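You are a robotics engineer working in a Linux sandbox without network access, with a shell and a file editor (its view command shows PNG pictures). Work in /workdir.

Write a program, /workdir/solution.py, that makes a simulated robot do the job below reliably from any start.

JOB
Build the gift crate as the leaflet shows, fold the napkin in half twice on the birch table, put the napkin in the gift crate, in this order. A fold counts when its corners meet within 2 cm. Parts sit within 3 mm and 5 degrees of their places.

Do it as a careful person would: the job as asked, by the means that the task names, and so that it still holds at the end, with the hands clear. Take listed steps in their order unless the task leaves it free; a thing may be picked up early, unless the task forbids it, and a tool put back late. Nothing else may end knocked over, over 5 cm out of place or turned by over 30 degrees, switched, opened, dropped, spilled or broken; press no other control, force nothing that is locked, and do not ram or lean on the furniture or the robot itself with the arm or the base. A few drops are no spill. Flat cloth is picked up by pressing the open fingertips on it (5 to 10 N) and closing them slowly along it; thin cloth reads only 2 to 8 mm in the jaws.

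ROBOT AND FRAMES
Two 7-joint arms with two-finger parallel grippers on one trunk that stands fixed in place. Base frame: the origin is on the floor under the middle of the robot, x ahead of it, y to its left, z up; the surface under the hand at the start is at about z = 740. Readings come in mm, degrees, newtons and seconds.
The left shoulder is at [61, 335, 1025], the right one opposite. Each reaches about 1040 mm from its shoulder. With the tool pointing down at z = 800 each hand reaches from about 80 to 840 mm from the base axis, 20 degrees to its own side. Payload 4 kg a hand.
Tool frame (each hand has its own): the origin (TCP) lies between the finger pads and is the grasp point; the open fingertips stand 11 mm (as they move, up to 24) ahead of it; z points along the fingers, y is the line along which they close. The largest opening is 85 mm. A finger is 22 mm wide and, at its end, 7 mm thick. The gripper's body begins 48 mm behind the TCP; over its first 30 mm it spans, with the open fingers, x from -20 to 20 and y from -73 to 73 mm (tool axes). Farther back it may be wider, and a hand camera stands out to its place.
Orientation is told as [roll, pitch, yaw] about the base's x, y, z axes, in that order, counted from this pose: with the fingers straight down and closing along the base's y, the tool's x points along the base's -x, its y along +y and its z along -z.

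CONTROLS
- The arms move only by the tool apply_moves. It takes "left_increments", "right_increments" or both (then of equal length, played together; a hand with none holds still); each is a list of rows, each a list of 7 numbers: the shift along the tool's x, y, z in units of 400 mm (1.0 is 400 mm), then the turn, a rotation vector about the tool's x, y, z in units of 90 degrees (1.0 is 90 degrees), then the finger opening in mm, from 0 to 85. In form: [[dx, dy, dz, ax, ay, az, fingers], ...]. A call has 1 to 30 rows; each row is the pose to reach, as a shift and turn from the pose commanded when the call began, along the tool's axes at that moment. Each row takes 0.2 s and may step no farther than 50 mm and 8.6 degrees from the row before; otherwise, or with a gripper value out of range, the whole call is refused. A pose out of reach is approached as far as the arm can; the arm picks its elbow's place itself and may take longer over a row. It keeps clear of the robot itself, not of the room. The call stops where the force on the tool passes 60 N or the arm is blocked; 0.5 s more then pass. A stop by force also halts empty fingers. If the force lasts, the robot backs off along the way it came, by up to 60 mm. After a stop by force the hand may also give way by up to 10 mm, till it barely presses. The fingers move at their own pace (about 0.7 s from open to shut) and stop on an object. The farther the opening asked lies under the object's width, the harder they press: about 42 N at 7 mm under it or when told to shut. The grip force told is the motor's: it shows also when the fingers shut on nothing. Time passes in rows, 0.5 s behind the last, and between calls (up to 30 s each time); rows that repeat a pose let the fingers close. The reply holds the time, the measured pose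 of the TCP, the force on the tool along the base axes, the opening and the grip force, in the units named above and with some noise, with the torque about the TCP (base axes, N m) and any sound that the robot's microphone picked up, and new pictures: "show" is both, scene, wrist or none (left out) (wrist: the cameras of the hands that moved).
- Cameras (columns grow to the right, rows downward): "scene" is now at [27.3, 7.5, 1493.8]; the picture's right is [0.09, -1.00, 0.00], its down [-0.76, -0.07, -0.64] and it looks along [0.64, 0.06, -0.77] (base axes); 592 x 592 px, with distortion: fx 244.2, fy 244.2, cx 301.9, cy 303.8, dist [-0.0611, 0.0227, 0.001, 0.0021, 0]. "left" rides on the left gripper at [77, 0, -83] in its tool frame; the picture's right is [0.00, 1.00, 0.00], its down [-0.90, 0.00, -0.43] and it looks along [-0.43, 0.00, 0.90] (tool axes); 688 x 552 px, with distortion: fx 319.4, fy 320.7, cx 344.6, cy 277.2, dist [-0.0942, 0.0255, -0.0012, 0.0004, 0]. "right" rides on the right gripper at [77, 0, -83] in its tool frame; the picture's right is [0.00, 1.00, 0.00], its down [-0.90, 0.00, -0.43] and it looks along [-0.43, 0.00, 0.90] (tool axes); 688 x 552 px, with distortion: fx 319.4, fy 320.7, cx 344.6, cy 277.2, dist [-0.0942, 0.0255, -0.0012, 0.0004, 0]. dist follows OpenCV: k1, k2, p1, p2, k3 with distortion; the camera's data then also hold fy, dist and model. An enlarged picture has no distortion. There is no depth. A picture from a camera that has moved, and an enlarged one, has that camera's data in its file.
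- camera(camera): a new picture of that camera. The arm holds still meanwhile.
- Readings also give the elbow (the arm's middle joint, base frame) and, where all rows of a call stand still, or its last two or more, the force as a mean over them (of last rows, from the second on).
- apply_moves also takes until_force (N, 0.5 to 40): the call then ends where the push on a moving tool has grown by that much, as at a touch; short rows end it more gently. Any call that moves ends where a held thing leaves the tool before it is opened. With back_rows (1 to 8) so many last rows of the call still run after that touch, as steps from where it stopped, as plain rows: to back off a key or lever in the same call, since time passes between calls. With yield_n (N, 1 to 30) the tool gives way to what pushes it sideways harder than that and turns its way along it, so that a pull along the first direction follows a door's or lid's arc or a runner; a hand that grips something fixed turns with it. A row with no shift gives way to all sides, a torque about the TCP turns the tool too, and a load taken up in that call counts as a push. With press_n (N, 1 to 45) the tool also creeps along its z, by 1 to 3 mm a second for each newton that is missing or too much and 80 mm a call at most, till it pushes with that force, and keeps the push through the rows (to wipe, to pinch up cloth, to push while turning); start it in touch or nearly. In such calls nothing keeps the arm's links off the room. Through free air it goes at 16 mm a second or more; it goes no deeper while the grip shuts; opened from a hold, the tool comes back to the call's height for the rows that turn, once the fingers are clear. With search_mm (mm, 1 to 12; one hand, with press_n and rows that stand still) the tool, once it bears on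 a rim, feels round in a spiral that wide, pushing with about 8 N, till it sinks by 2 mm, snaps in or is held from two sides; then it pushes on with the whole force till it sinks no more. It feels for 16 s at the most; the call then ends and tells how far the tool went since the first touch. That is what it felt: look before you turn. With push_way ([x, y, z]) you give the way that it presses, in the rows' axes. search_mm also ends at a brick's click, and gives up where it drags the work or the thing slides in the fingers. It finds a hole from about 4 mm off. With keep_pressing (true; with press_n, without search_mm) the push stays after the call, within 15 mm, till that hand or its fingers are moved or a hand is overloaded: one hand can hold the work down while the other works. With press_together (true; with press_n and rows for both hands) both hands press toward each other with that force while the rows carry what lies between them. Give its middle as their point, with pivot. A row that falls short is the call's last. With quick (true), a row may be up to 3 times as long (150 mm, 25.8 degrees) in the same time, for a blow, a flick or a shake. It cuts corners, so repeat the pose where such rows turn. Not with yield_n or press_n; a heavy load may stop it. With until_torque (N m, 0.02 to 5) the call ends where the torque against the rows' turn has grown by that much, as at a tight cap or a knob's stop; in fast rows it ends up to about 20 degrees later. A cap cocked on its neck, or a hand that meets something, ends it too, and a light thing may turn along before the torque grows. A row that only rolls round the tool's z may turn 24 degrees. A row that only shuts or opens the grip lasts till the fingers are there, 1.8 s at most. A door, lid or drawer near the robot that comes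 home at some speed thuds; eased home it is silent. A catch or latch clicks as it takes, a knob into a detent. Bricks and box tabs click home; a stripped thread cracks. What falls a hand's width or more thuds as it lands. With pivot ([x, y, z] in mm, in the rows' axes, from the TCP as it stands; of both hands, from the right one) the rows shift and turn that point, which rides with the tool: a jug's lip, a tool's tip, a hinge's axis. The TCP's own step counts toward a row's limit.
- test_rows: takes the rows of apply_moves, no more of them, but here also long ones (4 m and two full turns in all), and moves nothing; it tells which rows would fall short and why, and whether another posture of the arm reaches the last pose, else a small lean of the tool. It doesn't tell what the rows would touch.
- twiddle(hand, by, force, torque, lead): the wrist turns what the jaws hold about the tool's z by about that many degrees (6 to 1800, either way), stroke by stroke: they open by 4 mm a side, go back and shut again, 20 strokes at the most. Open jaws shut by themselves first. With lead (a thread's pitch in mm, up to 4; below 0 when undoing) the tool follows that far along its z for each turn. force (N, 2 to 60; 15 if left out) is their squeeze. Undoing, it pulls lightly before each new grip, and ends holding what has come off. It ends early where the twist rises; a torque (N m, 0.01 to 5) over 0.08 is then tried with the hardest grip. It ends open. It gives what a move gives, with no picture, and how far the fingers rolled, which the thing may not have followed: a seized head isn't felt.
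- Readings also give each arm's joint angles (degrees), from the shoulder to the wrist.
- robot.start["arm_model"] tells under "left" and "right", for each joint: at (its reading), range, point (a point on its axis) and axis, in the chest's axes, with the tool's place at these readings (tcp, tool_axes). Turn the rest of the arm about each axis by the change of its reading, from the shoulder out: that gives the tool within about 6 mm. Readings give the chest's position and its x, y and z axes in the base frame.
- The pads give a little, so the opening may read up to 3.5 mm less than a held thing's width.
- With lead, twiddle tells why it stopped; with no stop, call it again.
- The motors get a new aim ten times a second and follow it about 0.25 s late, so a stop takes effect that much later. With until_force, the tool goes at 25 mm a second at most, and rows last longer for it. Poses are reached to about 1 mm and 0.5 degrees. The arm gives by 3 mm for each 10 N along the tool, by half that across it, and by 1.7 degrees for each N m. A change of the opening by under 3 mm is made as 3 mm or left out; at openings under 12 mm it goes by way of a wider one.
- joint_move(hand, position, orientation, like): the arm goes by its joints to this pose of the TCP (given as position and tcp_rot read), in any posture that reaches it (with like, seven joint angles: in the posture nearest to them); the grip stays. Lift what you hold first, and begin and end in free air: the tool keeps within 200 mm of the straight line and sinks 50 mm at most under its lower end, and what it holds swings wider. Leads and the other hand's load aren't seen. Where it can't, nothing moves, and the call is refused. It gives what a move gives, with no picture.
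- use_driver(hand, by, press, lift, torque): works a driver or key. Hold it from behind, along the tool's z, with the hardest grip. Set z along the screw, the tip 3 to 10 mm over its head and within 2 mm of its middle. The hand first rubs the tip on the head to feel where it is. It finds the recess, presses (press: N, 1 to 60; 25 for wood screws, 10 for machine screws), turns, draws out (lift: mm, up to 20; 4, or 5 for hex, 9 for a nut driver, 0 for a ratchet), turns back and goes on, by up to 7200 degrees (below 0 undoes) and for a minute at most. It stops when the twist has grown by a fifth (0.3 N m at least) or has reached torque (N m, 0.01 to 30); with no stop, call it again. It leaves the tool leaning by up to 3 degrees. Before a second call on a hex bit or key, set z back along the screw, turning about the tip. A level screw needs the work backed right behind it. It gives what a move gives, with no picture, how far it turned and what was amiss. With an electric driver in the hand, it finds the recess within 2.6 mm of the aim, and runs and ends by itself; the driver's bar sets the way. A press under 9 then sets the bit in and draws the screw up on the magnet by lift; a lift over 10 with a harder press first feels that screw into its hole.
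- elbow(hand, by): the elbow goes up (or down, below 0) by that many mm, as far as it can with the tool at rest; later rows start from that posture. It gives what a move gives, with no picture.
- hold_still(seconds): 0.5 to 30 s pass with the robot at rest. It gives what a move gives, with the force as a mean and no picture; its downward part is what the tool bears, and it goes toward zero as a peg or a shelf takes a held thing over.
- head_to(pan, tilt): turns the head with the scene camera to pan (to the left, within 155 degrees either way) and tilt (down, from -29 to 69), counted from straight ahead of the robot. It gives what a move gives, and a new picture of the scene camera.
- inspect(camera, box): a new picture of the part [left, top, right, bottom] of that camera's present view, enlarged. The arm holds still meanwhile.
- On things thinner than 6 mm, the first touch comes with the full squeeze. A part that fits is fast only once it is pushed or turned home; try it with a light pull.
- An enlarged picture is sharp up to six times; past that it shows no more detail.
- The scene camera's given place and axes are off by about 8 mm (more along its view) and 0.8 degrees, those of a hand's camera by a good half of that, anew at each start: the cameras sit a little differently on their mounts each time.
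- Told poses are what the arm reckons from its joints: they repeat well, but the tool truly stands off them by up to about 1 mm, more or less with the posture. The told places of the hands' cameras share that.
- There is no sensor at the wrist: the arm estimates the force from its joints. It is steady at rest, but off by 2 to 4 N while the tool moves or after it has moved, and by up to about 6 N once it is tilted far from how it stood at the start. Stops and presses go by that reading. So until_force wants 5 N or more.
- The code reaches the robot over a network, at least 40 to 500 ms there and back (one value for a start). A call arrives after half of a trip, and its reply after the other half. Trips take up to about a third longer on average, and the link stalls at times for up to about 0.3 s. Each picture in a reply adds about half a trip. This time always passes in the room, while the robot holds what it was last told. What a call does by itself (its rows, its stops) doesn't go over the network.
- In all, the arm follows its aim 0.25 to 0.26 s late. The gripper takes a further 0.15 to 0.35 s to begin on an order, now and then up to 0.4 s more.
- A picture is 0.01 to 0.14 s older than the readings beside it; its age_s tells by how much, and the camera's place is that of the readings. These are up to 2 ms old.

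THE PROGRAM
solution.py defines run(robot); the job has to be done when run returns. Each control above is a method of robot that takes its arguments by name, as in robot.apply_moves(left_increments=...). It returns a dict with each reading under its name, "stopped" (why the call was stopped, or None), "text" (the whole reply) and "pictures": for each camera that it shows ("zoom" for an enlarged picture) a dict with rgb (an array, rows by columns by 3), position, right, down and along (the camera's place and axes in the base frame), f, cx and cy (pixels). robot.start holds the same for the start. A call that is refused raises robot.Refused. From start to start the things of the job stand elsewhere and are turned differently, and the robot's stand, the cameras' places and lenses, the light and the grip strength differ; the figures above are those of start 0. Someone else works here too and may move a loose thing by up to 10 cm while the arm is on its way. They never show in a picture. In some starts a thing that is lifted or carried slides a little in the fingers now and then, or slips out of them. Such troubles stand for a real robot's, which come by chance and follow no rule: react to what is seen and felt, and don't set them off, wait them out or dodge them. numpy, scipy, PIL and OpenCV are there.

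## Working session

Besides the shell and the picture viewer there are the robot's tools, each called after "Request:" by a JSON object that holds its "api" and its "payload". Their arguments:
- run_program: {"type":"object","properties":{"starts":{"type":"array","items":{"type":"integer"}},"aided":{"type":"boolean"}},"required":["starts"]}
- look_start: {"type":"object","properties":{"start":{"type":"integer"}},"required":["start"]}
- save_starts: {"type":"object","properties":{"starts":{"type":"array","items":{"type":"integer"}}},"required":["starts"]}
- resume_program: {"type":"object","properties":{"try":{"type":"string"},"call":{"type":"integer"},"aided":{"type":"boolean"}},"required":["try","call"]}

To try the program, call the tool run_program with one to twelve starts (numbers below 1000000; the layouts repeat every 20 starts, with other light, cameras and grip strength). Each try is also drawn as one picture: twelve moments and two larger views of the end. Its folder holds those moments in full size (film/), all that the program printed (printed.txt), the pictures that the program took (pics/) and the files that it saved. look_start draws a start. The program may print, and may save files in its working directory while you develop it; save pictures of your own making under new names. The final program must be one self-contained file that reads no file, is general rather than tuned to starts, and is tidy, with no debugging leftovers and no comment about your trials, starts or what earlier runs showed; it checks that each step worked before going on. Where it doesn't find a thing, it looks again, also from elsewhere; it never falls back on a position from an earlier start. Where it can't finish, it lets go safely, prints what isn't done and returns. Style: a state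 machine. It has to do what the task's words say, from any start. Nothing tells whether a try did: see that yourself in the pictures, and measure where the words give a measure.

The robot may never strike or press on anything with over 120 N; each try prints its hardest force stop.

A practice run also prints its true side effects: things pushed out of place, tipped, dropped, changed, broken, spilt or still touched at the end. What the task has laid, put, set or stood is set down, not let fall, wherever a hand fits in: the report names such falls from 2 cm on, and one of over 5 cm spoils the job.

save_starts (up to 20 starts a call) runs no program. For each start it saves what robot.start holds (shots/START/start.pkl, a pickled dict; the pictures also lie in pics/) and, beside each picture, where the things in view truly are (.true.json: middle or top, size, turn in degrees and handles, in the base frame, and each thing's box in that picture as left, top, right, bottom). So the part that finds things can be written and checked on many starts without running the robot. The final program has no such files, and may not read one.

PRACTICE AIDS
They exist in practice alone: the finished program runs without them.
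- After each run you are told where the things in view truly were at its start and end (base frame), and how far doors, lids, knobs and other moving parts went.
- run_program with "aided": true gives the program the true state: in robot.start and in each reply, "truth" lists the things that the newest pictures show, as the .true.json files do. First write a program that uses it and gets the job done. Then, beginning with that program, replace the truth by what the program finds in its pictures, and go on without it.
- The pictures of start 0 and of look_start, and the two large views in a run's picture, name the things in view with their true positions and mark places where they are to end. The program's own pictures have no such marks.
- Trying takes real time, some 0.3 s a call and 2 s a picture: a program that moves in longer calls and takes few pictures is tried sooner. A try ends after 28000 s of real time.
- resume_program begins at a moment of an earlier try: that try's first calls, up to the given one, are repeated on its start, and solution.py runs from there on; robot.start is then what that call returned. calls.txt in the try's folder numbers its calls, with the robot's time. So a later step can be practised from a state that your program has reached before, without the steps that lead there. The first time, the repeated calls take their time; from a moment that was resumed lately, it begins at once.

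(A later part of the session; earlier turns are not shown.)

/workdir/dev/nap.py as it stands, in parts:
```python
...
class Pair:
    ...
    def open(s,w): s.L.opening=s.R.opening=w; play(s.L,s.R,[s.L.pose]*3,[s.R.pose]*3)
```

Request:
{"api": "run_program", "payload": {"starts": [1000,1001,1012,1013,1014,1015,1017,1019,1022,1031,1026,1038], "aided": false}}

```text
start 1000: the program ran to its end; ended at 894 s after 588 calls; force stops 0; side effects: none; picture: runs/142_start1000/film.png
truly, at the start (base frame, mm): gift crate middle [453.0, -53.0, 770.0], turned -102.0 degrees; purple slat middle [298.0, -368.0, 752.0], turned -90.0 degrees; purple slat middle [334.0, -370.0, 752.0], turned -90.0 degrees; orange slat middle [511.0, -368.0, 752.0], turned -90.0 degrees; orange slat middle [547.0, -370.0, 752.0], turned -90.0 degrees; purple slat middle [369.0, -372.0, 752.0], turned -90.0 degrees; purple slat middle [405.0, -368.0, 752.0], turned -90.0 degrees; orange slat middle [582.0, -372.0, 752.0], turned -90.0 degrees; orange slat middle [780.0, -375.0, 744.0], turned -71.0 degrees; purple slat middle [440.0, -370.0, 752.0], turned -90.0 degrees; purple slat middle [476.0, -372.0, 752.0], turned -90.0 degrees; napkin middle [671.0, 378.0, 759.0], its own corners [[612.0, 483.0, 745.0], [576.0, 305.0, 756.0], [726.0, 270.0, 745.0], [768.0, 447.0, 745.0]], 30% lying open; birch table top [548.0, 50.0, 740.0], turned -90.0 degrees; gift crate top [453.0, -53.0, 751.0], turned -102.0 degrees; crate leaflet middle [725.0, 7.0, 873.0], turned -91.0 degrees; slat board middle [458.0, -370.0, 744.0], turned -90.0 degrees
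truly, at the end (base frame, mm): gift crate middle [453.0, -53.0, 770.0], turned -101.0 degrees; purple slat middle [352.0, -33.0, 791.0], turned 79.0 degrees; purple slat middle [555.0, -75.0, 791.0], turned -101.0 degrees; orange slat middle [473.0, 48.0, 764.0], turned 169.0 degrees; orange slat middle [432.0, -156.0, 764.0], turned 169.0 degrees; purple slat middle [352.0, -32.0, 773.0], turned -101.0 degrees; purple slat middle [555.0, -74.0, 773.0], turned -102.0 degrees; orange slat middle [474.0, 49.0, 782.0], turned 169.0 degrees; orange slat middle [432.0, -156.0, 782.0], turned 168.0 degrees; purple slat middle [352.0, -33.0, 755.0], turned -101.0 degrees; purple slat middle [555.0, -74.0, 755.0], turned -101.0 degrees; napkin middle [459.0, -41.0, 754.0], its own corners [[550.0, 21.0, 753.0], [552.0, 19.0, 754.0], [543.0, 15.0, 756.0], [546.0, 21.0, 752.0]], 26% lying open; birch table top [548.0, 50.0, 740.0], turned -90.0 degrees; gift crate top [453.0, -53.0, 751.0], turned -101.0 degrees; crate leaflet middle [725.0, 7.0, 873.0], turned -91.0 degrees; slat board middle [458.0, -370.0, 744.0], turned -90.0 degrees
The crate is built and the folded napkin lies in it.

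start 1001: the program ran to its end; ended at 774 s after 484 calls; force stops 0; side effects: none; picture: runs/142_start1001/film.png
truly, at the start (base frame, mm): gift crate middle [400.0, -20.0, 770.0], turned -73.0 degrees; purple slat middle [218.0, -189.0, 744.0], turned -89.0 degrees; purple slat middle [284.0, -320.0, 752.0], turned -90.0 degrees; orange slat middle [461.0, -318.0, 752.0], turned -90.0 degrees; orange slat middle [497.0, -320.0, 752.0], turned -90.0 degrees; purple slat middle [319.0, -322.0, 752.0], turned -90.0 degrees; purple slat middle [355.0, -318.0, 752.0], turned -90.0 degrees; orange slat middle [636.0, -317.0, 744.0], turned -90.0 degrees; orange slat middle [568.0, -318.0, 752.0], turned -90.0 degrees; purple slat middle [390.0, -320.0, 752.0], turned -90.0 degrees; purple slat middle [426.0, -322.0, 752.0], turned -90.0 degrees; napkin middle [614.0, 462.0, 759.0], its own corners [[557.0, 567.0, 745.0], [519.0, 389.0, 756.0], [669.0, 353.0, 745.0], [712.0, 529.0, 745.0]], 30% lying open; birch table top [498.0, 100.0, 740.0], turned -90.0 degrees; gift crate top [400.0, -20.0, 751.0], turned -73.0 degrees; slat board middle [408.0, -320.0, 744.0], turned -90.0 degrees; crate leaflet middle [670.0, 36.0, 873.0], turned -91.0 degrees
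truly, at the end (base frame, mm): gift crate middle [400.0, -20.0, 770.0], turned -73.0 degrees; purple slat middle [500.0, 11.0, 791.0], turned 107.0 degrees; purple slat middle [301.0, -50.0, 791.0], turned 107.0 degrees; orange slat middle [370.0, 80.0, 764.0], turned -163.0 degrees; orange slat middle [431.0, -119.0, 764.0], turned -163.0 degrees; purple slat middle [301.0, -51.0, 773.0], turned -73.0 degrees; purple slat middle [500.0, 10.0, 773.0], turned -73.0 degrees; orange slat middle [430.0, -119.0, 782.0], turned -163.0 degrees; orange slat middle [369.0, 80.0, 782.0], turned -163.0 degrees; purple slat middle [500.0, 10.0, 755.0], turned -73.0 degrees; purple slat middle [300.0, -51.0, 755.0], turned -73.0 degrees; napkin middle [402.0, -7.0, 754.0], its own corners [[449.0, 94.0, 753.0], [454.0, 90.0, 754.0], [446.0, 84.0, 759.0], [446.0, 91.0, 752.0]], 26% lying open; birch table top [498.0, 100.0, 740.0], turned -90.0 degrees; gift crate top [400.0, -20.0, 751.0], turned -73.0 degrees; crate leaflet middle [670.0, 36.0, 873.0], turned -91.0 degrees; slat board middle [408.0, -320.0, 744.0], turned -90.0 degrees
The crate is built and the folded napkin lies in it.

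start 1012: the program ran to its end; ended at 885 s after 488 calls; force stops 0; side effects: none; picture: runs/142_start1012/film.png
truly, at the start (base frame, mm): gift crate middle [473.0, -202.0, 770.0], turned -87.0 degrees; purple slat middle [287.0, -407.0, 752.0], turned -96.0 degrees; purple slat middle [334.0, -470.0, 752.0], turned -90.0 degrees; orange slat middle [762.0, -470.0, 744.0], turned 105.0 degrees; orange slat middle [547.0, -470.0, 752.0], turned -90.0 degrees; purple slat middle [369.0, -472.0, 752.0], turned -90.0 degrees; purple slat middle [405.0, -468.0, 752.0], turned -90.0 degrees; orange slat middle [582.0, -472.0, 752.0], turned -90.0 degrees; orange slat middle [618.0, -468.0, 752.0], turned -90.0 degrees; purple slat middle [440.0, -470.0, 752.0], turned -90.0 degrees; purple slat middle [476.0, -472.0, 752.0], turned -90.0 degrees; napkin middle [661.0, 291.0, 759.0], its own corners [[573.0, 373.0, 745.0], [594.0, 192.0, 756.0], [748.0, 205.0, 745.0], [732.0, 386.0, 745.0]], 30% lying open; birch table top [548.0, -50.0, 740.0], turned -90.0 degrees; gift crate top [473.0, -202.0, 751.0], turned -87.0 degrees; slat board middle [458.0, -470.0, 744.0], turned -90.0 degrees; crate leaflet middle [723.0, -96.0, 873.0], turned -92.0 degrees
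truly, at the end (base frame, mm): gift crate middle [474.0, -202.0, 770.0], turned -87.0 degrees; purple slat middle [370.0, -207.0, 791.0], turned -87.0 degrees; purple slat middle [578.0, -197.0, 791.0], turned -87.0 degrees; orange slat middle [479.0, -305.0, 782.0], turned 3.0 degrees; orange slat middle [468.0, -98.0, 764.0], turned -177.0 degrees; purple slat middle [369.0, -207.0, 773.0], turned -87.0 degrees; purple slat middle [577.0, -197.0, 773.0], turned -87.0 degrees; orange slat middle [479.0, -306.0, 764.0], turned -177.0 degrees; orange slat middle [468.0, -98.0, 782.0], turned -177.0 degrees; purple slat middle [578.0, -197.0, 755.0], turned -87.0 degrees; purple slat middle [370.0, -207.0, 755.0], turned -87.0 degrees; napkin middle [473.0, -195.0, 754.0], its own corners [[543.0, -106.0, 753.0], [546.0, -114.0, 754.0], [539.0, -119.0, 761.0], [537.0, -110.0, 752.0]], 26% lying open; birch table top [548.0, -50.0, 740.0], turned -90.0 degrees; gift crate top [474.0, -202.0, 751.0], turned -87.0 degrees; crate leaflet middle [723.0, -96.0, 873.0], turned -92.0 degrees; slat board middle [458.0, -470.0, 744.0], turned -90.0 degrees
The crate is built and the folded napkin lies in it.

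start 1013: the program ran to its end; ended at 934 s after 468 calls; force stops 0; side effects: none; picture: runs/142_start1013/film.png
truly, at the start (base frame, mm): gift crate middle [437.0, -53.0, 770.0], turned -92.0 degrees; purple slat middle [298.0, -445.0, 752.0], turned -91.0 degrees; purple slat middle [334.0, -370.0, 752.0], turned -90.0 degrees; orange slat middle [511.0, -368.0, 752.0], turned -90.0 degrees; orange slat middle [547.0, -370.0, 752.0], turned -90.0 degrees; purple slat middle [369.0, -372.0, 752.0], turned -90.0 degrees; purple slat middle [405.0, -368.0, 752.0], turned -90.0 degrees; orange slat middle [582.0, -372.0, 752.0], turned -90.0 degrees; orange slat middle [626.0, -350.0, 752.0], turned 93.0 degrees; purple slat middle [440.0, -370.0, 752.0], turned -90.0 degrees; purple slat middle [476.0, -372.0, 752.0], turned -90.0 degrees; napkin middle [700.0, 406.0, 759.0], its own corners [[664.0, 521.0, 745.0], [593.0, 354.0, 756.0], [733.0, 289.0, 745.0], [809.0, 453.0, 745.0]], 30% lying open; birch table top [548.0, 50.0, 740.0], turned -90.0 degrees; gift crate top [437.0, -53.0, 751.0], turned -92.0 degrees; slat board middle [458.0, -370.0, 744.0], turned -90.0 degrees; crate leaflet middle [714.0, 4.0, 873.0], turned -93.0 degrees
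truly, at the end (base frame, mm): gift crate middle [437.0, -53.0, 770.0], turned -92.0 degrees; purple slat middle [541.0, -55.0, 791.0], turned -92.0 degrees; purple slat middle [334.0, -49.0, 791.0], turned -92.0 degrees; orange slat middle [440.0, 52.0, 764.0], turned 178.0 degrees; orange slat middle [434.0, -157.0, 764.0], turned 178.0 degrees; purple slat middle [541.0, -56.0, 773.0], turned -91.0 degrees; purple slat middle [333.0, -50.0, 773.0], turned -92.0 degrees; orange slat middle [440.0, 52.0, 782.0], turned 178.0 degrees; orange slat middle [434.0, -156.0, 782.0], turned -2.0 degrees; purple slat middle [540.0, -56.0, 755.0], turned -92.0 degrees; purple slat middle [333.0, -49.0, 755.0], turned -91.0 degrees; napkin middle [442.0, -43.0, 755.0], its own corners [[518.0, 35.0, 753.0], [523.0, 32.0, 754.0], [515.0, 30.0, 755.0], [517.0, 33.0, 752.0]], 26% lying open; birch table top [548.0, 50.0, 740.0], turned -90.0 degrees; gift crate top [437.0, -53.0, 751.0], turned -92.0 degrees; crate leaflet middle [714.0, 4.0, 873.0], turned -93.0 degrees; slat board middle [458.0, -370.0, 744.0], turned -90.0 degrees
The crate is built and the folded napkin lies in it.

start 1014: the program ran to its end; ended at 709 s after 437 calls; force stops 0; side effects: none; picture: runs/142_start1014/film.png
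truly, at the start (base frame, mm): gift crate middle [502.0, -186.0, 770.0], turned -81.0 degrees; purple slat middle [348.0, -468.0, 752.0], turned -90.0 degrees; purple slat middle [384.0, -470.0, 752.0], turned -90.0 degrees; orange slat middle [561.0, -468.0, 752.0], turned -90.0 degrees; orange slat middle [597.0, -470.0, 752.0], turned -90.0 degrees; purple slat middle [419.0, -472.0, 752.0], turned -90.0 degrees; purple slat middle [455.0, -468.0, 752.0], turned -90.0 degrees; orange slat middle [733.0, -480.0, 744.0], turned -98.0 degrees; orange slat middle [668.0, -468.0, 752.0], turned -90.0 degrees; purple slat middle [490.0, -470.0, 752.0], turned -90.0 degrees; purple slat middle [526.0, -472.0, 752.0], turned -90.0 degrees; napkin middle [757.0, 267.0, 759.0], its own corners [[659.0, 336.0, 745.0], [704.0, 160.0, 756.0], [855.0, 194.0, 745.0], [815.0, 371.0, 745.0]], 30% lying open; birch table top [598.0, -50.0, 740.0], turned -90.0 degrees; gift crate top [502.0, -186.0, 751.0], turned -81.0 degrees; slat board middle [508.0, -470.0, 744.0], turned -90.0 degrees; crate leaflet middle [766.0, -106.0, 873.0], turned -91.0 degrees
truly, at the end (base frame, mm): gift crate middle [502.0, -186.0, 770.0], turned -81.0 degrees; purple slat middle [399.0, -202.0, 791.0], turned -80.0 degrees; purple slat middle [605.0, -170.0, 791.0], turned -81.0 degrees; orange slat middle [485.0, -84.0, 764.0], turned -171.0 degrees; orange slat middle [519.0, -288.0, 764.0], turned -171.0 degrees; purple slat middle [399.0, -203.0, 773.0], turned -81.0 degrees; purple slat middle [605.0, -169.0, 773.0], turned -81.0 degrees; orange slat middle [518.0, -289.0, 782.0], turned -170.0 degrees; orange slat middle [486.0, -84.0, 782.0], turned -171.0 degrees; purple slat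 middle [605.0, -169.0, 755.0], turned -81.0 degrees; purple slat middle [399.0, -203.0, 755.0], turned -81.0 degrees; napkin middle [503.0, -174.0, 754.0], its own corners [[570.0, -88.0, 753.0], [569.0, -87.0, 754.0], [561.0, -90.0, 756.0], [566.0, -89.0, 752.0]], 26% lying open; birch table top [598.0, -50.0, 740.0], turned -90.0 degrees; gift crate top [502.0, -186.0, 751.0], turned -81.0 degrees; crate leaflet middle [766.0, -106.0, 873.0], turned -91.0 degrees; slat board middle [508.0, -470.0, 744.0], turned -90.0 degrees
The crate is built and the folded napkin lies in it.

start 1015: the program ran to its end; ended at 710 s after 432 calls; force stops 0; side effects: none; picture: runs/142_start1015/film.png
truly, at the start (base frame, mm): gift crate middle [433.0, -24.0, 770.0], turned -86.0 degrees; purple slat middle [302.0, -312.0, 752.0], turned -93.0 degrees; purple slat middle [337.0, -316.0, 752.0], turned -93.0 degrees; orange slat middle [515.0, -322.0, 752.0], turned -93.0 degrees; orange slat middle [550.0, -326.0, 752.0], turned -93.0 degrees; purple slat middle [373.0, -320.0, 752.0], turned -93.0 degrees; purple slat middle [408.0, -317.0, 752.0], turned -93.0 degrees; orange slat middle [585.0, -330.0, 752.0], turned -93.0 degrees; orange slat middle [655.0, -403.0, 749.0], turned -78.0 degrees; purple slat middle [444.0, -321.0, 752.0], turned -93.0 degrees; purple slat middle [479.0, -325.0, 752.0], turned -93.0 degrees; napkin middle [700.0, 444.0, 759.0], its own corners [[596.0, 504.0, 745.0], [657.0, 332.0, 756.0], [804.0, 380.0, 745.0], [748.0, 552.0, 745.0]], 30% lying open; birch table top [548.0, 100.0, 740.0], turned -90.0 degrees; gift crate top [433.0, -24.0, 751.0], turned -86.0 degrees; slat board middle [461.0, -322.0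, 744.0], turned -93.0 degrees; crate leaflet middle [726.0, 45.0, 873.0], turned -90.0 degrees
truly, at the end (base frame, mm): gift crate middle [433.0, -24.0, 770.0], turned -86.0 degrees; purple slat middle [329.0, -30.0, 791.0], turned -86.0 degrees; purple slat middle [538.0, -17.0, 791.0], turned -86.0 degrees; orange slat middle [427.0, 80.0, 764.0], turned -176.0 degrees; orange slat middle [439.0, -127.0, 764.0], turned -176.0 degrees; purple slat middle [330.0, -30.0, 773.0], turned -86.0 degrees; purple slat middle [537.0, -17.0, 773.0], turned -87.0 degrees; orange slat middle [427.0, 80.0, 782.0], turned -176.0 degrees; orange slat middle [440.0, -128.0, 782.0], turned -176.0 degrees; purple slat middle [330.0, -30.0, 755.0], turned -86.0 degrees; purple slat middle [538.0, -17.0, 755.0], turned -86.0 degrees; napkin middle [441.0, -12.0, 754.0], its own corners [[509.0, 73.0, 753.0], [514.0, 71.0, 754.0], [505.0, 66.0, 758.0], [506.0, 72.0, 752.0]], 26% lying open; birch table top [548.0, 100.0, 740.0], turned -90.0 degrees; gift crate top [433.0, -24.0, 751.0], turned -86.0 degrees; crate leaflet middle [726.0, 45.0, 873.0], turned -90.0 degrees; slat board middle [461.0, -322.0, 744.0], turned -93.0 degrees
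The crate is built and the folded napkin lies in it.

start 1017: the program ran to its end; ended at 720 s after 460 calls; force stops 0; side effects: none; picture: runs/142_start1017/film.png
truly, at the start (base frame, mm): gift crate middle [406.0, -103.0, 770.0], turned -93.0 degrees; purple slat middle [252.0, -412.0, 752.0], turned -90.0 degrees; purple slat middle [287.0, -414.0, 752.0], turned -90.0 degrees; orange slat middle [465.0, -413.0, 752.0], turned -90.0 degrees; orange slat middle [500.0, -415.0, 752.0], turned -90.0 degrees; purple slat middle [323.0, -416.0, 752.0], turned -90.0 degrees; purple slat middle [358.0, -412.0, 752.0], turned -90.0 degrees; orange slat middle [536.0, -417.0, 752.0], turned -90.0 degrees; orange slat middle [571.0, -413.0, 752.0], turned -90.0 degrees; purple slat middle [394.0, -414.0, 752.0], turned -90.0 degrees; purple slat middle [429.0, -417.0, 752.0], turned -90.0 degrees; napkin middle [630.0, 402.0, 759.0], its own corners [[590.0, 515.0, 745.0], [524.0, 346.0, 756.0], [666.0, 286.0, 745.0], [737.0, 453.0, 745.0]], 30% lying open; birch table top [498.0, 0.0, 740.0], turned -90.0 degrees; gift crate top [406.0, -103.0, 751.0], turned -93.0 degrees; crate leaflet middle [646.0, -44.0, 873.0], turned -89.0 degrees; slat board middle [412.0, -414.0, 744.0], turned -90.0 degrees
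truly, at the end (base frame, mm): gift crate middle [406.0, -103.0, 770.0], turned -93.0 degrees; purple slat middle [302.0, -98.0, 791.0], turned 87.0 degrees; purple slat middle [510.0, -109.0, 791.0], turned 87.0 degrees; orange slat middle [412.0, 1.0, 764.0], turned 177.0 degrees; orange slat middle [401.0, -207.0, 764.0], turned 177.0 degrees; purple slat middle [303.0, -97.0, 773.0], turned -93.0 degrees; purple slat middle [511.0, -109.0, 773.0], turned -93.0 degrees; orange slat middle [412.0, 1.0, 782.0], turned 177.0 degrees; orange slat middle [401.0, -207.0, 782.0], turned 177.0 degrees; purple slat middle [511.0, -109.0, 755.0], turned -93.0 degrees; purple slat middle [303.0, -98.0, 755.0], turned -93.0 degrees; napkin middle [409.0, -90.0, 754.0], its own corners [[496.0, -14.0, 753.0], [491.0, -20.0, 754.0], [485.0, -20.0, 760.0], [486.0, -16.0, 752.0]], 27% lying open; birch table top [498.0, 0.0, 740.0], turned -90.0 degrees; gift crate top [406.0, -103.0, 751.0], turned -93.0 degrees; crate leaflet middle [646.0, -44.0, 873.0], turned -89.0 degrees; slat board middle [412.0, -414.0, 744.0], turned -90.0 degrees
The crate is built and the folded napkin lies in it.

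start 1019: the program ran to its end; ended at 774 s after 460 calls; force stops 0; side effects: none; picture: runs/142_start1019/film.png
truly, at the start (base frame, mm): gift crate middle [451.0, -59.0, 770.0], turned -77.0 degrees; purple slat middle [298.0, -368.0, 752.0], turned -90.0 degrees; purple slat middle [334.0, -370.0, 752.0], turned -90.0 degrees; orange slat middle [511.0, -368.0, 752.0], turned -90.0 degrees; orange slat middle [547.0, -370.0, 752.0], turned -90.0 degrees; purple slat middle [369.0, -372.0, 752.0], turned -90.0 degrees; purple slat middle [405.0, -368.0, 752.0], turned -90.0 degrees; orange slat middle [739.0, -351.0, 744.0], turned 67.0 degrees; orange slat middle [602.0, -467.0, 752.0], turned 78.0 degrees; purple slat middle [440.0, -370.0, 752.0], turned -90.0 degrees; purple slat middle [476.0, -372.0, 752.0], turned -90.0 degrees; napkin middle [723.0, 342.0, 759.0], its own corners [[662.0, 445.0, 745.0], [630.0, 266.0, 756.0], [782.0, 235.0, 745.0], [818.0, 413.0, 745.0]], 30% lying open; birch table top [548.0, 50.0, 740.0], turned -90.0 degrees; gift crate top [451.0, -59.0, 751.0], turned -77.0 degrees; slat board middle [458.0, -370.0, 744.0], turned -90.0 degrees; crate leaflet middle [713.0, -3.0, 873.0], turned -87.0 degrees
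truly, at the end (base frame, mm): gift crate middle [451.0, -61.0, 770.0], turned -77.0 degrees; purple slat middle [351.0, -85.0, 791.0], turned -77.0 degrees; purple slat middle [553.0, -36.0, 791.0], turned -77.0 degrees; orange slat middle [427.0, 40.0, 764.0], turned -167.0 degrees; orange slat middle [475.0, -162.0, 764.0], turned -166.0 degrees; purple slat middle [553.0, -36.0, 773.0], turned -77.0 degrees; purple slat middle [350.0, -85.0, 773.0], turned -77.0 degrees; orange slat middle [476.0, -162.0, 782.0], turned 13.0 degrees; orange slat middle [427.0, 40.0, 782.0], turned 13.0 degrees; purple slat middle [350.0, -85.0, 755.0], turned -77.0 degrees; purple slat middle [553.0, -37.0, 755.0], turned -77.0 degrees; napkin middle [458.0, -49.0, 756.0], its own corners [[508.0, 49.0, 753.0], [511.0, 47.0, 754.0], [500.0, 42.0, 755.0], [503.0, 45.0, 752.0]], 26% lying open; birch table top [548.0, 50.0, 740.0], turned -90.0 degrees; gift crate top [451.0, -61.0, 751.0], turned -77.0 degrees; crate leaflet middle [713.0, -3.0, 873.0], turned -87.0 degrees; slat board middle [458.0, -370.0, 744.0], turned -90.0 degrees
The crate is built and the folded napkin lies in it.

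start 1022: the program ran to its end; ended at 787 s after 485 calls; force stops 0; side effects: none; picture: runs/142_start1022/film.png
truly, at the start (base frame, mm): gift crate middle [412.0, -24.0, 770.0], turned -102.0 degrees; purple slat middle [248.0, -318.0, 752.0], turned -90.0 degrees; purple slat middle [284.0, -320.0, 752.0], turned -90.0 degrees; orange slat middle [461.0, -318.0, 752.0], turned -90.0 degrees; orange slat middle [673.0, -325.0, 744.0], turned 87.0 degrees; purple slat middle [319.0, -322.0, 752.0], turned -90.0 degrees; purple slat middle [355.0, -318.0, 752.0], turned -90.0 degrees; orange slat middle [532.0, -322.0, 752.0], turned -90.0 degrees; orange slat middle [568.0, -318.0, 752.0], turned -90.0 degrees; purple slat middle [390.0, -320.0, 752.0], turned -90.0 degrees; purple slat middle [426.0, -322.0, 752.0], turned -90.0 degrees; napkin middle [661.0, 436.0, 759.0], its own corners [[597.0, 538.0, 745.0], [570.0, 358.0, 756.0], [722.0, 331.0, 745.0], [754.0, 509.0, 745.0]], 30% lying open; birch table top [498.0, 100.0, 740.0], turned -90.0 degrees; gift crate top [412.0, -24.0, 751.0], turned -102.0 degrees; crate leaflet middle [676.0, 55.0, 873.0], turned -90.0 degrees; slat board middle [408.0, -320.0, 744.0], turned -90.0 degrees
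truly, at the end (base frame, mm): gift crate middle [412.0, -24.0, 770.0], turned -101.0 degrees; purple slat middle [309.0, -4.0, 791.0], turned 79.0 degrees; purple slat middle [514.0, -44.0, 791.0], turned 79.0 degrees; orange slat middle [432.0, 78.0, 764.0], turned 169.0 degrees; orange slat middle [392.0, -126.0, 782.0], turned -12.0 degrees; purple slat middle [310.0, -4.0, 773.0], turned -101.0 degrees; purple slat middle [513.0, -45.0, 773.0], turned -101.0 degrees; orange slat middle [392.0, -125.0, 764.0], turned 169.0 degrees; orange slat middle [432.0, 79.0, 782.0], turned 169.0 degrees; purple slat middle [310.0, -4.0, 755.0], turned -102.0 degrees; purple slat middle [514.0, -44.0, 755.0], turned -101.0 degrees; napkin middle [416.0, -13.0, 755.0], its own corners [[509.0, 44.0, 752.0], [508.0, 47.0, 753.0], [502.0, 43.0, 759.0], [502.0, 49.0, 752.0]], 26% lying open; birch table top [498.0, 100.0, 740.0], turned -90.0 degrees; gift crate top [412.0, -24.0, 751.0], turned -101.0 degrees; crate leaflet middle [676.0, 55.0, 873.0], turned -90.0 degrees; slat board middle [408.0, -320.0, 744.0], turned -90.0 degrees
The crate is built and the folded napkin lies in it.

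start 1031: the program ran to its end; ended at 789 s after 476 calls; force stops 0; side effects: none; picture: runs/142_start1031/film.png
truly, at the start (base frame, mm): gift crate middle [453.0, -188.0, 770.0], turned -94.0 degrees; purple slat middle [293.0, -409.0, 752.0], turned -93.0 degrees; purple slat middle [334.0, -470.0, 752.0], turned -90.0 degrees; orange slat middle [511.0, -468.0, 752.0], turned -90.0 degrees; orange slat middle [547.0, -470.0, 752.0], turned -90.0 degrees; purple slat middle [365.0, -517.0, 752.0], turned 89.0 degrees; purple slat middle [405.0, -468.0, 752.0], turned -90.0 degrees; orange slat middle [582.0, -472.0, 752.0], turned -90.0 degrees; orange slat middle [708.0, -471.0, 744.0], turned 117.0 degrees; purple slat middle [440.0, -470.0, 752.0], turned -90.0 degrees; purple slat middle [476.0, -472.0, 752.0], turned -90.0 degrees; napkin middle [658.0, 317.0, 759.0], its own corners [[584.0, 412.0, 745.0], [576.0, 230.0, 756.0], [730.0, 219.0, 745.0], [743.0, 400.0, 745.0]], 30% lying open; birch table top [548.0, -50.0, 740.0], turned -90.0 degrees; gift crate top [453.0, -188.0, 751.0], turned -94.0 degrees; slat board middle [458.0, -470.0, 744.0], turned -90.0 degrees; crate leaflet middle [698.0, -108.0, 873.0], turned -89.0 degrees
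truly, at the end (base frame, mm): gift crate middle [453.0, -188.0, 770.0], turned -94.0 degrees; purple slat middle [350.0, -181.0, 791.0], turned 86.0 degrees; purple slat middle [350.0, -182.0, 773.0], turned -94.0 degrees; orange slat middle [460.0, -84.0, 764.0], turned 176.0 degrees; orange slat middle [447.0, -292.0, 764.0], turned 176.0 degrees; purple slat middle [557.0, -195.0, 791.0], turned 86.0 degrees; purple slat middle [557.0, -195.0, 773.0], turned -94.0 degrees; orange slat middle [459.0, -84.0, 782.0], turned 176.0 degrees; orange slat middle [446.0, -291.0, 782.0], turned -4.0 degrees; purple slat middle [557.0, -195.0, 755.0], turned -94.0 degrees; purple slat middle [350.0, -182.0, 755.0], turned -94.0 degrees; napkin middle [454.0, -177.0, 754.0], its own corners [[537.0, -105.0, 753.0], [539.0, -106.0, 754.0], [528.0, -106.0, 759.0], [533.0, -104.0, 752.0]], 26% lying open; birch table top [548.0, -50.0, 740.0], turned -90.0 degrees; gift crate top [453.0, -188.0, 751.0], turned -94.0 degrees; crate leaflet middle [698.0, -108.0, 873.0], turned -89.0 degrees; slat board middle [458.0, -470.0, 744.0], turned -90.0 degrees
The crate is built and the folded napkin lies in it.

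start 1026: the program ran to its end; ended at 906 s after 524 calls; force stops 0; side effects: none; picture: runs/142_start1026/film.png
truly, at the start (base frame, mm): gift crate middle [388.0, -170.0, 770.0], turned -110.0 degrees; purple slat middle [224.0, -502.0, 744.0], turned 88.0 degrees; purple slat middle [284.0, -470.0, 752.0], turned -90.0 degrees; orange slat middle [461.0, -468.0, 752.0], turned -90.0 degrees; orange slat middle [497.0, -470.0, 752.0], turned -90.0 degrees; purple slat middle [319.0, -472.0, 752.0], turned -90.0 degrees; purple slat middle [355.0, -468.0, 752.0], turned -90.0 degrees; orange slat middle [532.0, -472.0, 752.0], turned -90.0 degrees; orange slat middle [700.0, -472.0, 744.0], turned 117.0 degrees; purple slat middle [390.0, -470.0, 752.0], turned -90.0 degrees; purple slat middle [426.0, -472.0, 752.0], turned -90.0 degrees; napkin middle [656.0, 243.0, 759.0], its own corners [[577.0, 334.0, 745.0], [578.0, 152.0, 756.0], [732.0, 149.0, 745.0], [737.0, 330.0, 745.0]], 30% lying open; birch table top [498.0, -50.0, 740.0], turned -90.0 degrees; gift crate top [388.0, -170.0, 751.0], turned -110.0 degrees; slat board middle [408.0, -470.0, 744.0], turned -90.0 degrees; crate leaflet middle [677.0, -93.0, 873.0], turned -89.0 degrees
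truly, at the end (base frame, mm): gift crate middle [388.0, -170.0, 770.0], turned -109.0 degrees; purple slat middle [289.0, -135.0, 791.0], turned -109.0 degrees; purple slat middle [485.0, -204.0, 791.0], turned 71.0 degrees; orange slat middle [422.0, -71.0, 764.0], turned 161.0 degrees; orange slat middle [353.0, -269.0, 764.0], turned 161.0 degrees; purple slat middle [486.0, -204.0, 773.0], turned -110.0 degrees; purple slat middle [290.0, -136.0, 773.0], turned -110.0 degrees; orange slat middle [422.0, -72.0, 782.0], turned 161.0 degrees; orange slat middle [353.0, -268.0, 782.0], turned -20.0 degrees; purple slat middle [486.0, -204.0, 755.0], turned -110.0 degrees; purple slat middle [289.0, -136.0, 755.0], turned -110.0 degrees; napkin middle [397.0, -161.0, 755.0], its own corners [[502.0, -119.0, 752.0], [494.0, -115.0, 753.0], [485.0, -115.0, 759.0], [494.0, -112.0, 752.0]], 27% lying open; birch table top [498.0, -50.0, 740.0], turned -90.0 degrees; gift crate top [388.0, -170.0, 751.0], turned -109.0 degrees; slat board middle [408.0, -470.0, 744.0], turned -90.0 degrees; crate leaflet middle [677.0, -93.0, 873.0], turned -89.0 degrees
The crate is built and the folded napkin lies in it.

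start 1038: the program ran to its end; ended at 915 s after 470 calls; force stops 0; side effects: none; picture: runs/142_start1038/film.png
truly, at the start (base frame, mm): gift crate middle [508.0, -194.0, 770.0], turned -94.0 degrees; purple slat middle [347.0, -391.0, 752.0], turned 91.0 degrees; purple slat middle [384.0, -470.0, 752.0], turned -90.0 degrees; orange slat middle [561.0, -468.0, 752.0], turned -90.0 degrees; orange slat middle [597.0, -470.0, 752.0], turned -90.0 degrees; purple slat middle [419.0, -472.0, 752.0], turned -90.0 degrees; purple slat middle [455.0, -468.0, 752.0], turned -90.0 degrees; orange slat middle [632.0, -472.0, 752.0], turned -90.0 degrees; orange slat middle [668.0, -468.0, 752.0], turned -90.0 degrees; purple slat middle [490.0, -470.0, 752.0], turned -90.0 degrees; purple slat middle [526.0, -472.0, 752.0], turned -90.0 degrees; napkin middle [756.0, 280.0, 759.0], its own corners [[660.0, 352.0, 745.0], [700.0, 174.0, 756.0], [852.0, 204.0, 745.0], [817.0, 382.0, 745.0]], 30% lying open; birch table top [598.0, -50.0, 740.0], turned -90.0 degrees; gift crate top [508.0, -194.0, 751.0], turned -94.0 degrees; slat board middle [508.0, -470.0, 744.0], turned -90.0 degrees; crate leaflet middle [766.0, -102.0, 873.0], turned -94.0 degrees
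truly, at the end (base frame, mm): gift crate middle [509.0, -195.0, 770.0], turned -94.0 degrees; purple slat middle [405.0, -186.0, 791.0], turned 85.0 degrees; purple slat middle [612.0, -203.0, 791.0], turned -94.0 degrees; orange slat middle [517.0, -91.0, 764.0], turned 175.0 degrees; orange slat middle [501.0, -299.0, 764.0], turned 176.0 degrees; purple slat middle [406.0, -186.0, 773.0], turned -94.0 degrees; purple slat middle [612.0, -203.0, 773.0], turned -95.0 degrees; orange slat middle [517.0, -91.0, 782.0], turned 175.0 degrees; orange slat middle [501.0, -298.0, 782.0], turned 175.0 degrees; purple slat middle [613.0, -203.0, 755.0], turned -94.0 degrees; purple slat middle [405.0, -186.0, 755.0], turned -94.0 degrees; napkin middle [515.0, -185.0, 754.0], its own corners [[600.0, -112.0, 753.0], [600.0, -118.0, 754.0], [587.0, -119.0, 757.0], [596.0, -113.0, 752.0]], 27% lying open; birch table top [598.0, -50.0, 740.0], turned -90.0 degrees; gift crate top [509.0, -195.0, 751.0], turned -94.0 degrees; crate leaflet middle [766.0, -102.0, 873.0], turned -94.0 degrees; slat board middle [508.0, -470.0, 744.0], turned -90.0 degrees
The crate is built and the folded napkin lies in it.
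```

```bash
cd /workdir; python3 - <<'F'
import numpy as np
N={1000:[[550,21,753],[552,19,754],[543,15,756],[546,21,752]],1001:[[449,94,753],[454,90,754],[446,84,759],[446,91,752]],
1012:[[543,-106,753],[546,-114,754],[539,-119,761],[537,-110,752]],1013:[[518,35,753],[523,32,754],[515,30,755],[517,33,752]],
1014:[[570,-88,753],[569,-87,754],[561,-90,756],[566,-89,752]],1015:[[509,73,753],[514,71,754],[505,66,758],[506,72,752]],
1017:[[496,-14,753],[491,-20,754],[485,-20,760],[486,-16,752]],1019:[[508,49,753],[511,47,754],[500,42,755],[503,45,752]],
1022:[[509,44,752],[508,47,753],[502,43,759],[502,49,752]],1031:[[537,-105,753],[539,-106,754],[528,-106,759],[533,-104,752]],
1026:[[502,-119,752],[494,-115,753],[485,-115,759],[494,-112,752]],1038:[[600,-112,753],[600,-118,754],[587,-119,757],[596,-113,752]]}
for k,c in N.items():
    c=np.array(c,float); print(k,round(np.linalg.norm(c[:,None]-c,axis=-1).max(),1),end='; ')
F
ls runs/142_start1026 runs/142_start1026/film; cat runs/142_start1026/printed.txt
```

```text
1000 10.0; 1001 12.0; 1012 15.8; 1013 8.3; 1014 9.7; 1015 11.0; 1017 14.4; 1019 12.1; 1022 9.9; 1031 12.1; 1026 18.8; 1038 15.3; runs/142_start1026:
calls.txt
film
film.png
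pics
printed.txt
solution.py

runs/142_start1026/film:
00_0s.png
01_59s.png
02_82s.png
03_122s.png
04_154s.png
05_221s.png
06_276s.png
07_389s.png
08_480s.png
09_663s.png
10_790s.png
11_906s.png
The crate is built and the folded napkin lies in it.
```

View /workdir/runs/142_start1026/film.png

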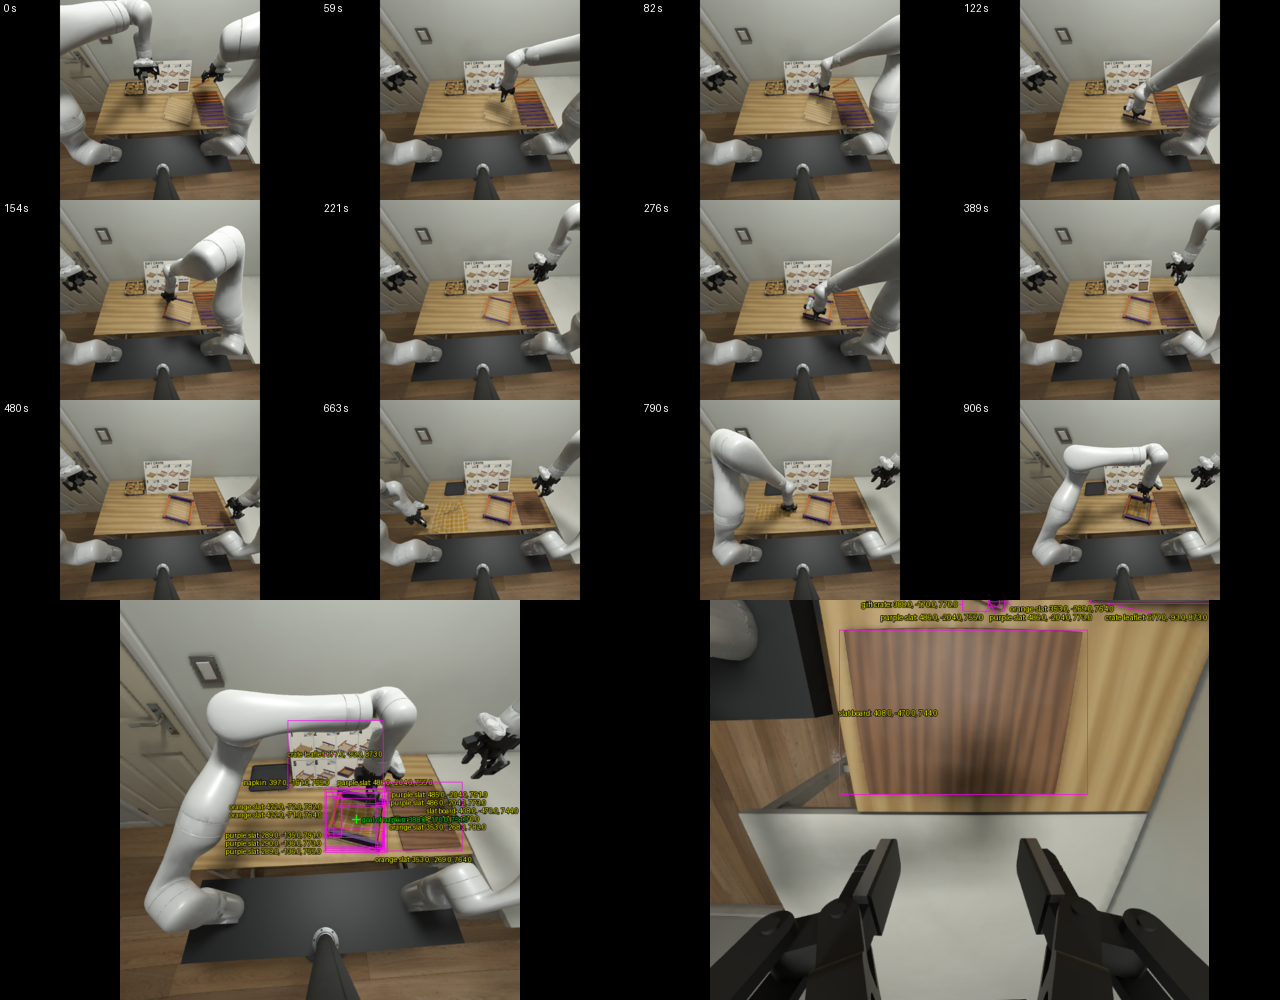

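```bash
cd /workdir; for r in runs/138* runs/140*; do echo -n "${r:5} "; grep -E "^(- |INTERRUPTED|not measured|does not sit|still|edge touched)" $r/log.txt | sed 's/^- //; s/INTERRUPTED.*left the tool.*/SLIP/; s/INTERRUPTED \(.\{20\}\).*/INT(\1)/; s/not measured.*/NOTMEAS/; s/^still 0 0$//' | grep -v "^$" | tr '\n' ' ' | sed 's/choose_slat inspect_slat take_slat aim_slat thread_slat seat_slat check_slat /./g; s/make_ready get_to_know //; s/get_to_know draw_out spread_near spread_far pinch_middle lay_half pinch_half/|N/; s/lay_quarter smooth_quarter slide_to_edge take_by_faces lay_in_crate check_crate/|OK/; s/_slat//g' | cut -c1-420; echo; done; head -5 runs/142_start1026/calls.txt
```

```text
138_start316 ....choose inspect take check does not sit search_crate inspect take aim thread seat check ....choose inspect take regrip inspect take aim thread seat check get_to_know draw_out still 0 15 spread_near spread_far pinch_middle lay_half pinch_half pinch_half pinch_half |OK 

138_start317 .........choose inspect take regrip inspect take aim thread seat check |N lay_quarter smooth_quarter slide_to_edge take_by_faces still 0 2 lay_in_crate check_crate 

138_start318 ..........get_to_know draw_out spread_near spread_far pinch_middle spread_near spread_far pinch_middle spread_near spread_far pinch_middle spread_near spread_far pinch_middle spread_near spread_far pinch_middle spread_near spread_far pinch_middle spread_near spread_far pinch_middle spread_near spread_far pinch_middle 

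138_start319 .........choose inspect take regrip inspect take aim thread seat check |N pinch_half pinch_half pinch_half |OK 

138_start320 choose inspect take aim thread aim thread seat check .........|N pinch_half |OK 

138_start321 ........choose inspect take regrip inspect take aim thread seat check choose inspect take regrip inspect take aim thread seat check |N |OK 

138_start322 ...choose inspect take check does not sit search_crate survey .....choose inspect take regrip inspect take aim thread seat check choose inspect take regrip inspect take aim thread seat check |N pinch_half pinch_half lay_quarter smooth_quarter slide_to_edge take_by_faces slide_to_edge take_by_faces slide_to_edge take_stock spread_near spread_far pinch_middle spread_near spread_far pinch_middle spread_near spread_far p

138_start323 .........choose inspect take regrip inspect take aim thread seat check |N |OK 

138_start332 .........choose inspect take regrip inspect take aim thread seat check |N |OK 

138_start333 choose inspect take aim SLIP recover check does not sit search_crate inspect take aim thread SLIP recover check does not sit search_crate take aim thread seat check .....choose inspect take aim SLIP recover check does not sit search_crate inspect take aim thread seat check ...|N pinch_half pinch_half pinch_half lay_quarter smooth_quarter slide_to_edge take_by_faces still 0 1 lay_in_crate check_crate 

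138_start335 .choose inspect take aim SLIP recover check does not sit search_crate take aim thread seat check ........|N |OK 

138_start336 ..........|N lay_quarter smooth_quarter slide_to_edge take_by_faces slide_to_edge take_by_faces slide_to_edge take_by_faces slide_to_edge take_stock spread_near spread_far pinch_middle spread_near spread_far pinch_middle spread_near spread_far pinch_middle spread_near spread_far pinch_middle spread_near spread_far pinch_middle spread_near spread_far pinch_middle spread_near spread_far pinch_middle 

140_start362 ........choose inspect take regrip inspect take aim thread seat check choose inspect take regrip inspect take aim thread seat check |N pinch_half pinch_half pinch_half pinch_half pinch_half pinch_half |OK 

140_start363 .........choose inspect take regrip inspect take aim thread seat check |N |OK 

140_start364 ...choose inspect take aim thread aim thread seat check .....choose inspect take regrip inspect take check does not sit search_crate inspect take aim thread seat check |N |OK 

140_start365 .........choose inspect take regrip inspect take aim thread seat check |N |OK 

140_start366 .........choose inspect take inspect take inspect take regrip inspect take aim thread seat check |N pinch_half |OK 

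140_start367 ..........|N |OK 

140_start368 choose inspect take aim thread SLIP recover check does not sit search_crate take aim thread seat check choose inspect take SLIP recover check does not sit search_crate survey .......choose inspect take regrip inspect take aim thread seat check choose inspect take regrip inspect take aim thread seat check |N |OK 

140_start369 ..........|N |OK 

140_start370 .....choose inspect take check does not sit search_crate survey ....choose inspect take regrip inspect take aim thread seat check |N |OK 

140_start371 ..........|N pinch_half pinch_half pinch_half pinch_half pinch_half pinch_half pinch_half 

140_start376 .........choose inspect take regrip inspect take aim thread seat check |N |OK 

140_start378 ......choose inspect take check does not sit search_crate survey ....|N lay_quarter smooth_quarter slide_to_edge take_by_faces still 0 1 lay_in_crate check_crate 

1 2.6 s apply_moves
2 3.9 s apply_moves
3 4.8 s apply_moves
4 17.8 s joint_move
5 21.8 s apply_moves
```

```bash
cd /workdir; python3 - <<'F'
import json
d=json.load(open('shots/0/pics/000_scene.true.json')); print(d.keys())
for k in d:
    if k!='things': print(k,d[k])
for t in d['things']: print({k:v for k,v in t.items() if k not in('box',)})
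F
ls v | head -50
```

```text
dict_keys(['time_s', 'things'])
time_s 0.0
{'name': 'gift crate', 'centre': [453.0, -53.0, 770.0], 'size': [236.0, 236.0, 60.0], 'yaw': -102.0, 'tilt': 0, 'foot_top_z': [740.0, 800.0]}
{'name': 'purple slat', 'centre': [298.0, -368.0, 752.0], 'size': [235.0, 14.0, 9.0], 'yaw': -90.0, 'tilt': 0, 'foot_top_z': [748.0, 757.0]}
{'name': 'purple slat', 'centre': [334.0, -370.0, 752.0], 'size': [235.0, 14.0, 9.0], 'yaw': -90.0, 'tilt': 0, 'foot_top_z': [748.0, 757.0]}
{'name': 'orange slat', 'centre': [511.0, -368.0, 752.0], 'size': [235.0, 14.0, 9.0], 'yaw': -90.0, 'tilt': 0, 'foot_top_z': [748.0, 757.0]}
{'name': 'orange slat', 'centre': [547.0, -370.0, 752.0], 'size': [235.0, 14.0, 9.0], 'yaw': -90.0, 'tilt': 0, 'foot_top_z': [748.0, 757.0]}
{'name': 'purple slat', 'centre': [369.0, -372.0, 752.0], 'size': [235.0, 14.0, 9.0], 'yaw': -90.0, 'tilt': 0, 'foot_top_z': [748.0, 757.0]}
{'name': 'purple slat', 'centre': [405.0, -368.0, 752.0], 'size': [235.0, 14.0, 9.0], 'yaw': -90.0, 'tilt': 0, 'foot_top_z': [748.0, 757.0]}
{'name': 'orange slat', 'centre': [582.0, -372.0, 752.0], 'size': [235.0, 14.0, 9.0], 'yaw': -90.0, 'tilt': 0, 'foot_top_z': [748.0, 757.0]}
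{'name': 'orange slat', 'centre': [780.0, -375.0, 744.0], 'size': [235.0, 14.0, 9.0], 'yaw': -71.0, 'tilt': 0, 'foot_top_z': [740.0, 749.0]}
{'name': 'purple slat', 'centre': [440.0, -370.0, 752.0], 'size': [235.0, 14.0, 9.0], 'yaw': -90.0, 'tilt': 0, 'foot_top_z': [748.0, 757.0]}
{'name': 'purple slat', 'centre': [476.0, -372.0, 752.0], 'size': [235.0, 14.0, 9.0], 'yaw': -90.0, 'tilt': 0, 'foot_top_z': [748.0, 757.0]}
{'name': 'napkin', 'centre': [671.0, 378.0, 759.0], 'corners': [[576.0, 305.0, 756.0], [726.0, 270.0, 745.0], [768.0, 447.0, 745.0], [612.0, 483.0, 745.0]], 'top_z': 795.0, 'own_corners': [[612.0, 483.0, 745.0], [576.0, 305.0, 756.0], [726.0, 270.0, 745.0], [768.0, 447.0, 745.0]], 'lies_open': 0.3}
{'name': 'birch table', 'top': [548.0, 50.0, 740.0], 'size': [1170.0, 580.0], 'yaw': -90.0}
{'name': 'gift crate', 'top': [453.0, -53.0, 751.0], 'size': [192.0, 192.0], 'yaw': -102.0}
{'name': 'crate leaflet', 'centre': [725.0, 7.0, 873.0], 'size': [420.0, 193.0, 265.0], 'yaw': -91.0, 'tilt': 0, 'foot_top_z': [740.0, 1005.0]}
{'name': 'slat board', 'centre': [458.0, -370.0, 744.0], 'size': [256.0, 344.0, 8.0], 'yaw': -90.0, 'tilt': 0, 'foot_top_z': [740.0, 748.0]}
a.png
b.png
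sc0.png
sc1.png
sc2.png
sc3.png
```

```bash
cd /workdir; cat > dev/t32.py <<'F'
import glob,json,sys
for d in sorted(glob.glob(f'runs/{sys.argv[1]}_*')):
    L=[json.load(open(p))['position'] for p in sorted(glob.glob(d+'/pics/*_left.json'))]
    half=sum(abs(p[2]-1083)<2.5 and p[1]>60 for p in L)
    R=[json.load(open(p)) for p in sorted(glob.glob(d+'/pics/*_right.json'))]
    calls=[l.split() for l in open(d+'/calls.txt')]
    print(d[5:],'half surveys',half,'left pics',len(L),'right pics',len(R),'joint moves',sum(c[3]=='joint_move' for c in calls))
F
python3 dev/t32.py 142; python3 dev/t32.py 140; cat runs/142_start1026/pics/$(ls runs/142_start1026/pics | grep json | sed -n 30p)
```

```text
142_start1000 half surveys 3 left pics 26 right pics 79 joint moves 6
142_start1001 half surveys 1 left pics 22 right pics 65 joint moves 6
142_start1012 half surveys 2 left pics 24 right pics 62 joint moves 6
142_start1013 half surveys 1 left pics 22 right pics 68 joint moves 8
142_start1014 half surveys 1 left pics 22 right pics 60 joint moves 4
142_start1015 half surveys 1 left pics 22 right pics 60 joint moves 6
142_start1017 half surveys 1 left pics 22 right pics 62 joint moves 6
142_start1019 half surveys 1 left pics 22 right pics 62 joint moves 5
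142_start1022 half surveys 2 left pics 22 right pics 64 joint moves 8
142_start1026 half surveys 1 left pics 22 right pics 75 joint moves 6
142_start1031 half surveys 1 left pics 22 right pics 68 joint moves 7
142_start1038 half surveys 2 left pics 26 right pics 60 joint moves 6
140_start362 half surveys 7 left pics 34 right pics 64 joint moves 7
140_start363 half surveys 0 left pics 22 right pics 62 joint moves 5
140_start364 half surveys 1 left pics 22 right pics 71 joint moves 6
140_start365 half surveys 1 left pics 22 right pics 62 joint moves 6
140_start366 half surveys 2 left pics 24 right pics 67 joint moves 6
140_start367 half surveys 1 left pics 22 right pics 60 joint moves 6
140_start368 half surveys 1 left pics 22 right pics 78 joint moves 9
140_start369 half surveys 1 left pics 22 right pics 60 joint moves 7
140_start370 half surveys 1 left pics 22 right pics 70 joint moves 5
140_start371 half surveys 8 left pics 29 right pics 60 joint moves 6
140_start376 half surveys 0 left pics 22 right pics 62 joint moves 7
140_start378 half surveys 1 left pics 22 right pics 68 joint moves 6
{"position": [475.1, -203.5, 937.0], "right": [-0.3333, -0.9428, 0.0009], "down": [-0.8503, 0.3011, 0.4317], "along": [-0.4072, 0.1432, -0.902], "f": 319.4, "cx": 344.6, "cy": 277.2, "fy": 320.7, "dist": [-0.0942, 0.0255, -0.0012, 0.0004, 0], "model": "radial", "age_s": 0.042}
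```

```bash
cd /workdir; cat > dev/e73.py <<'F'
def tc(robot): return ''
def mark(robot,name): pass
F
bash dev/mk e73; cat > dev/seq <<'F'
cd /workdir; for r in runs/$1_*; do echo -n "${r:14} "; grep -E "^(- |INTERRUPTED|TROUBLE|not measured|does not sit|still|edge touched|plough [0-9])" $r/log.txt | sed 's/^- //; s/INTERRUPTED.*left the tool.*/SLIP/; s/INTERRUPTED \(.\{20\}\).*/INT(\1)/; s/not measured.*/NOTMEAS/; s/^still 0 [0-9]$//; s/^plough \([0-9.]*\).*/w\1/; s/edge touched.*/EDGE/' | grep -v "^$" | tr '\n' ' ' | sed 's/choose_slat inspect_slat take_slat aim_slat thread_slat seat_slat check_slat /./g; s/choose_slat inspect_slat take_slat regrip_slat inspect_slat take_slat aim_slat thread_slat seat_slat check_slat /r/g; s/make_ready get_to_know //; s/get_to_know draw_out spread_near spread_far pinch_middle lay_half /|N /; s/pinch_half //g; s/lay_quarter smooth_quarter slide_to_edge take_by_faces lay_in_crate check_crate/|OK/; s/_slat//g; s/does not sit search_crate/search/g' | cut -c1-380 | tr -d '\n'; grep -E "^(survey|END)" $r/log.txt | grep -o "all=[0-9]*" | tail -4 | tr '\n' ' '; echo; done
F
```

```text
(no output)
```

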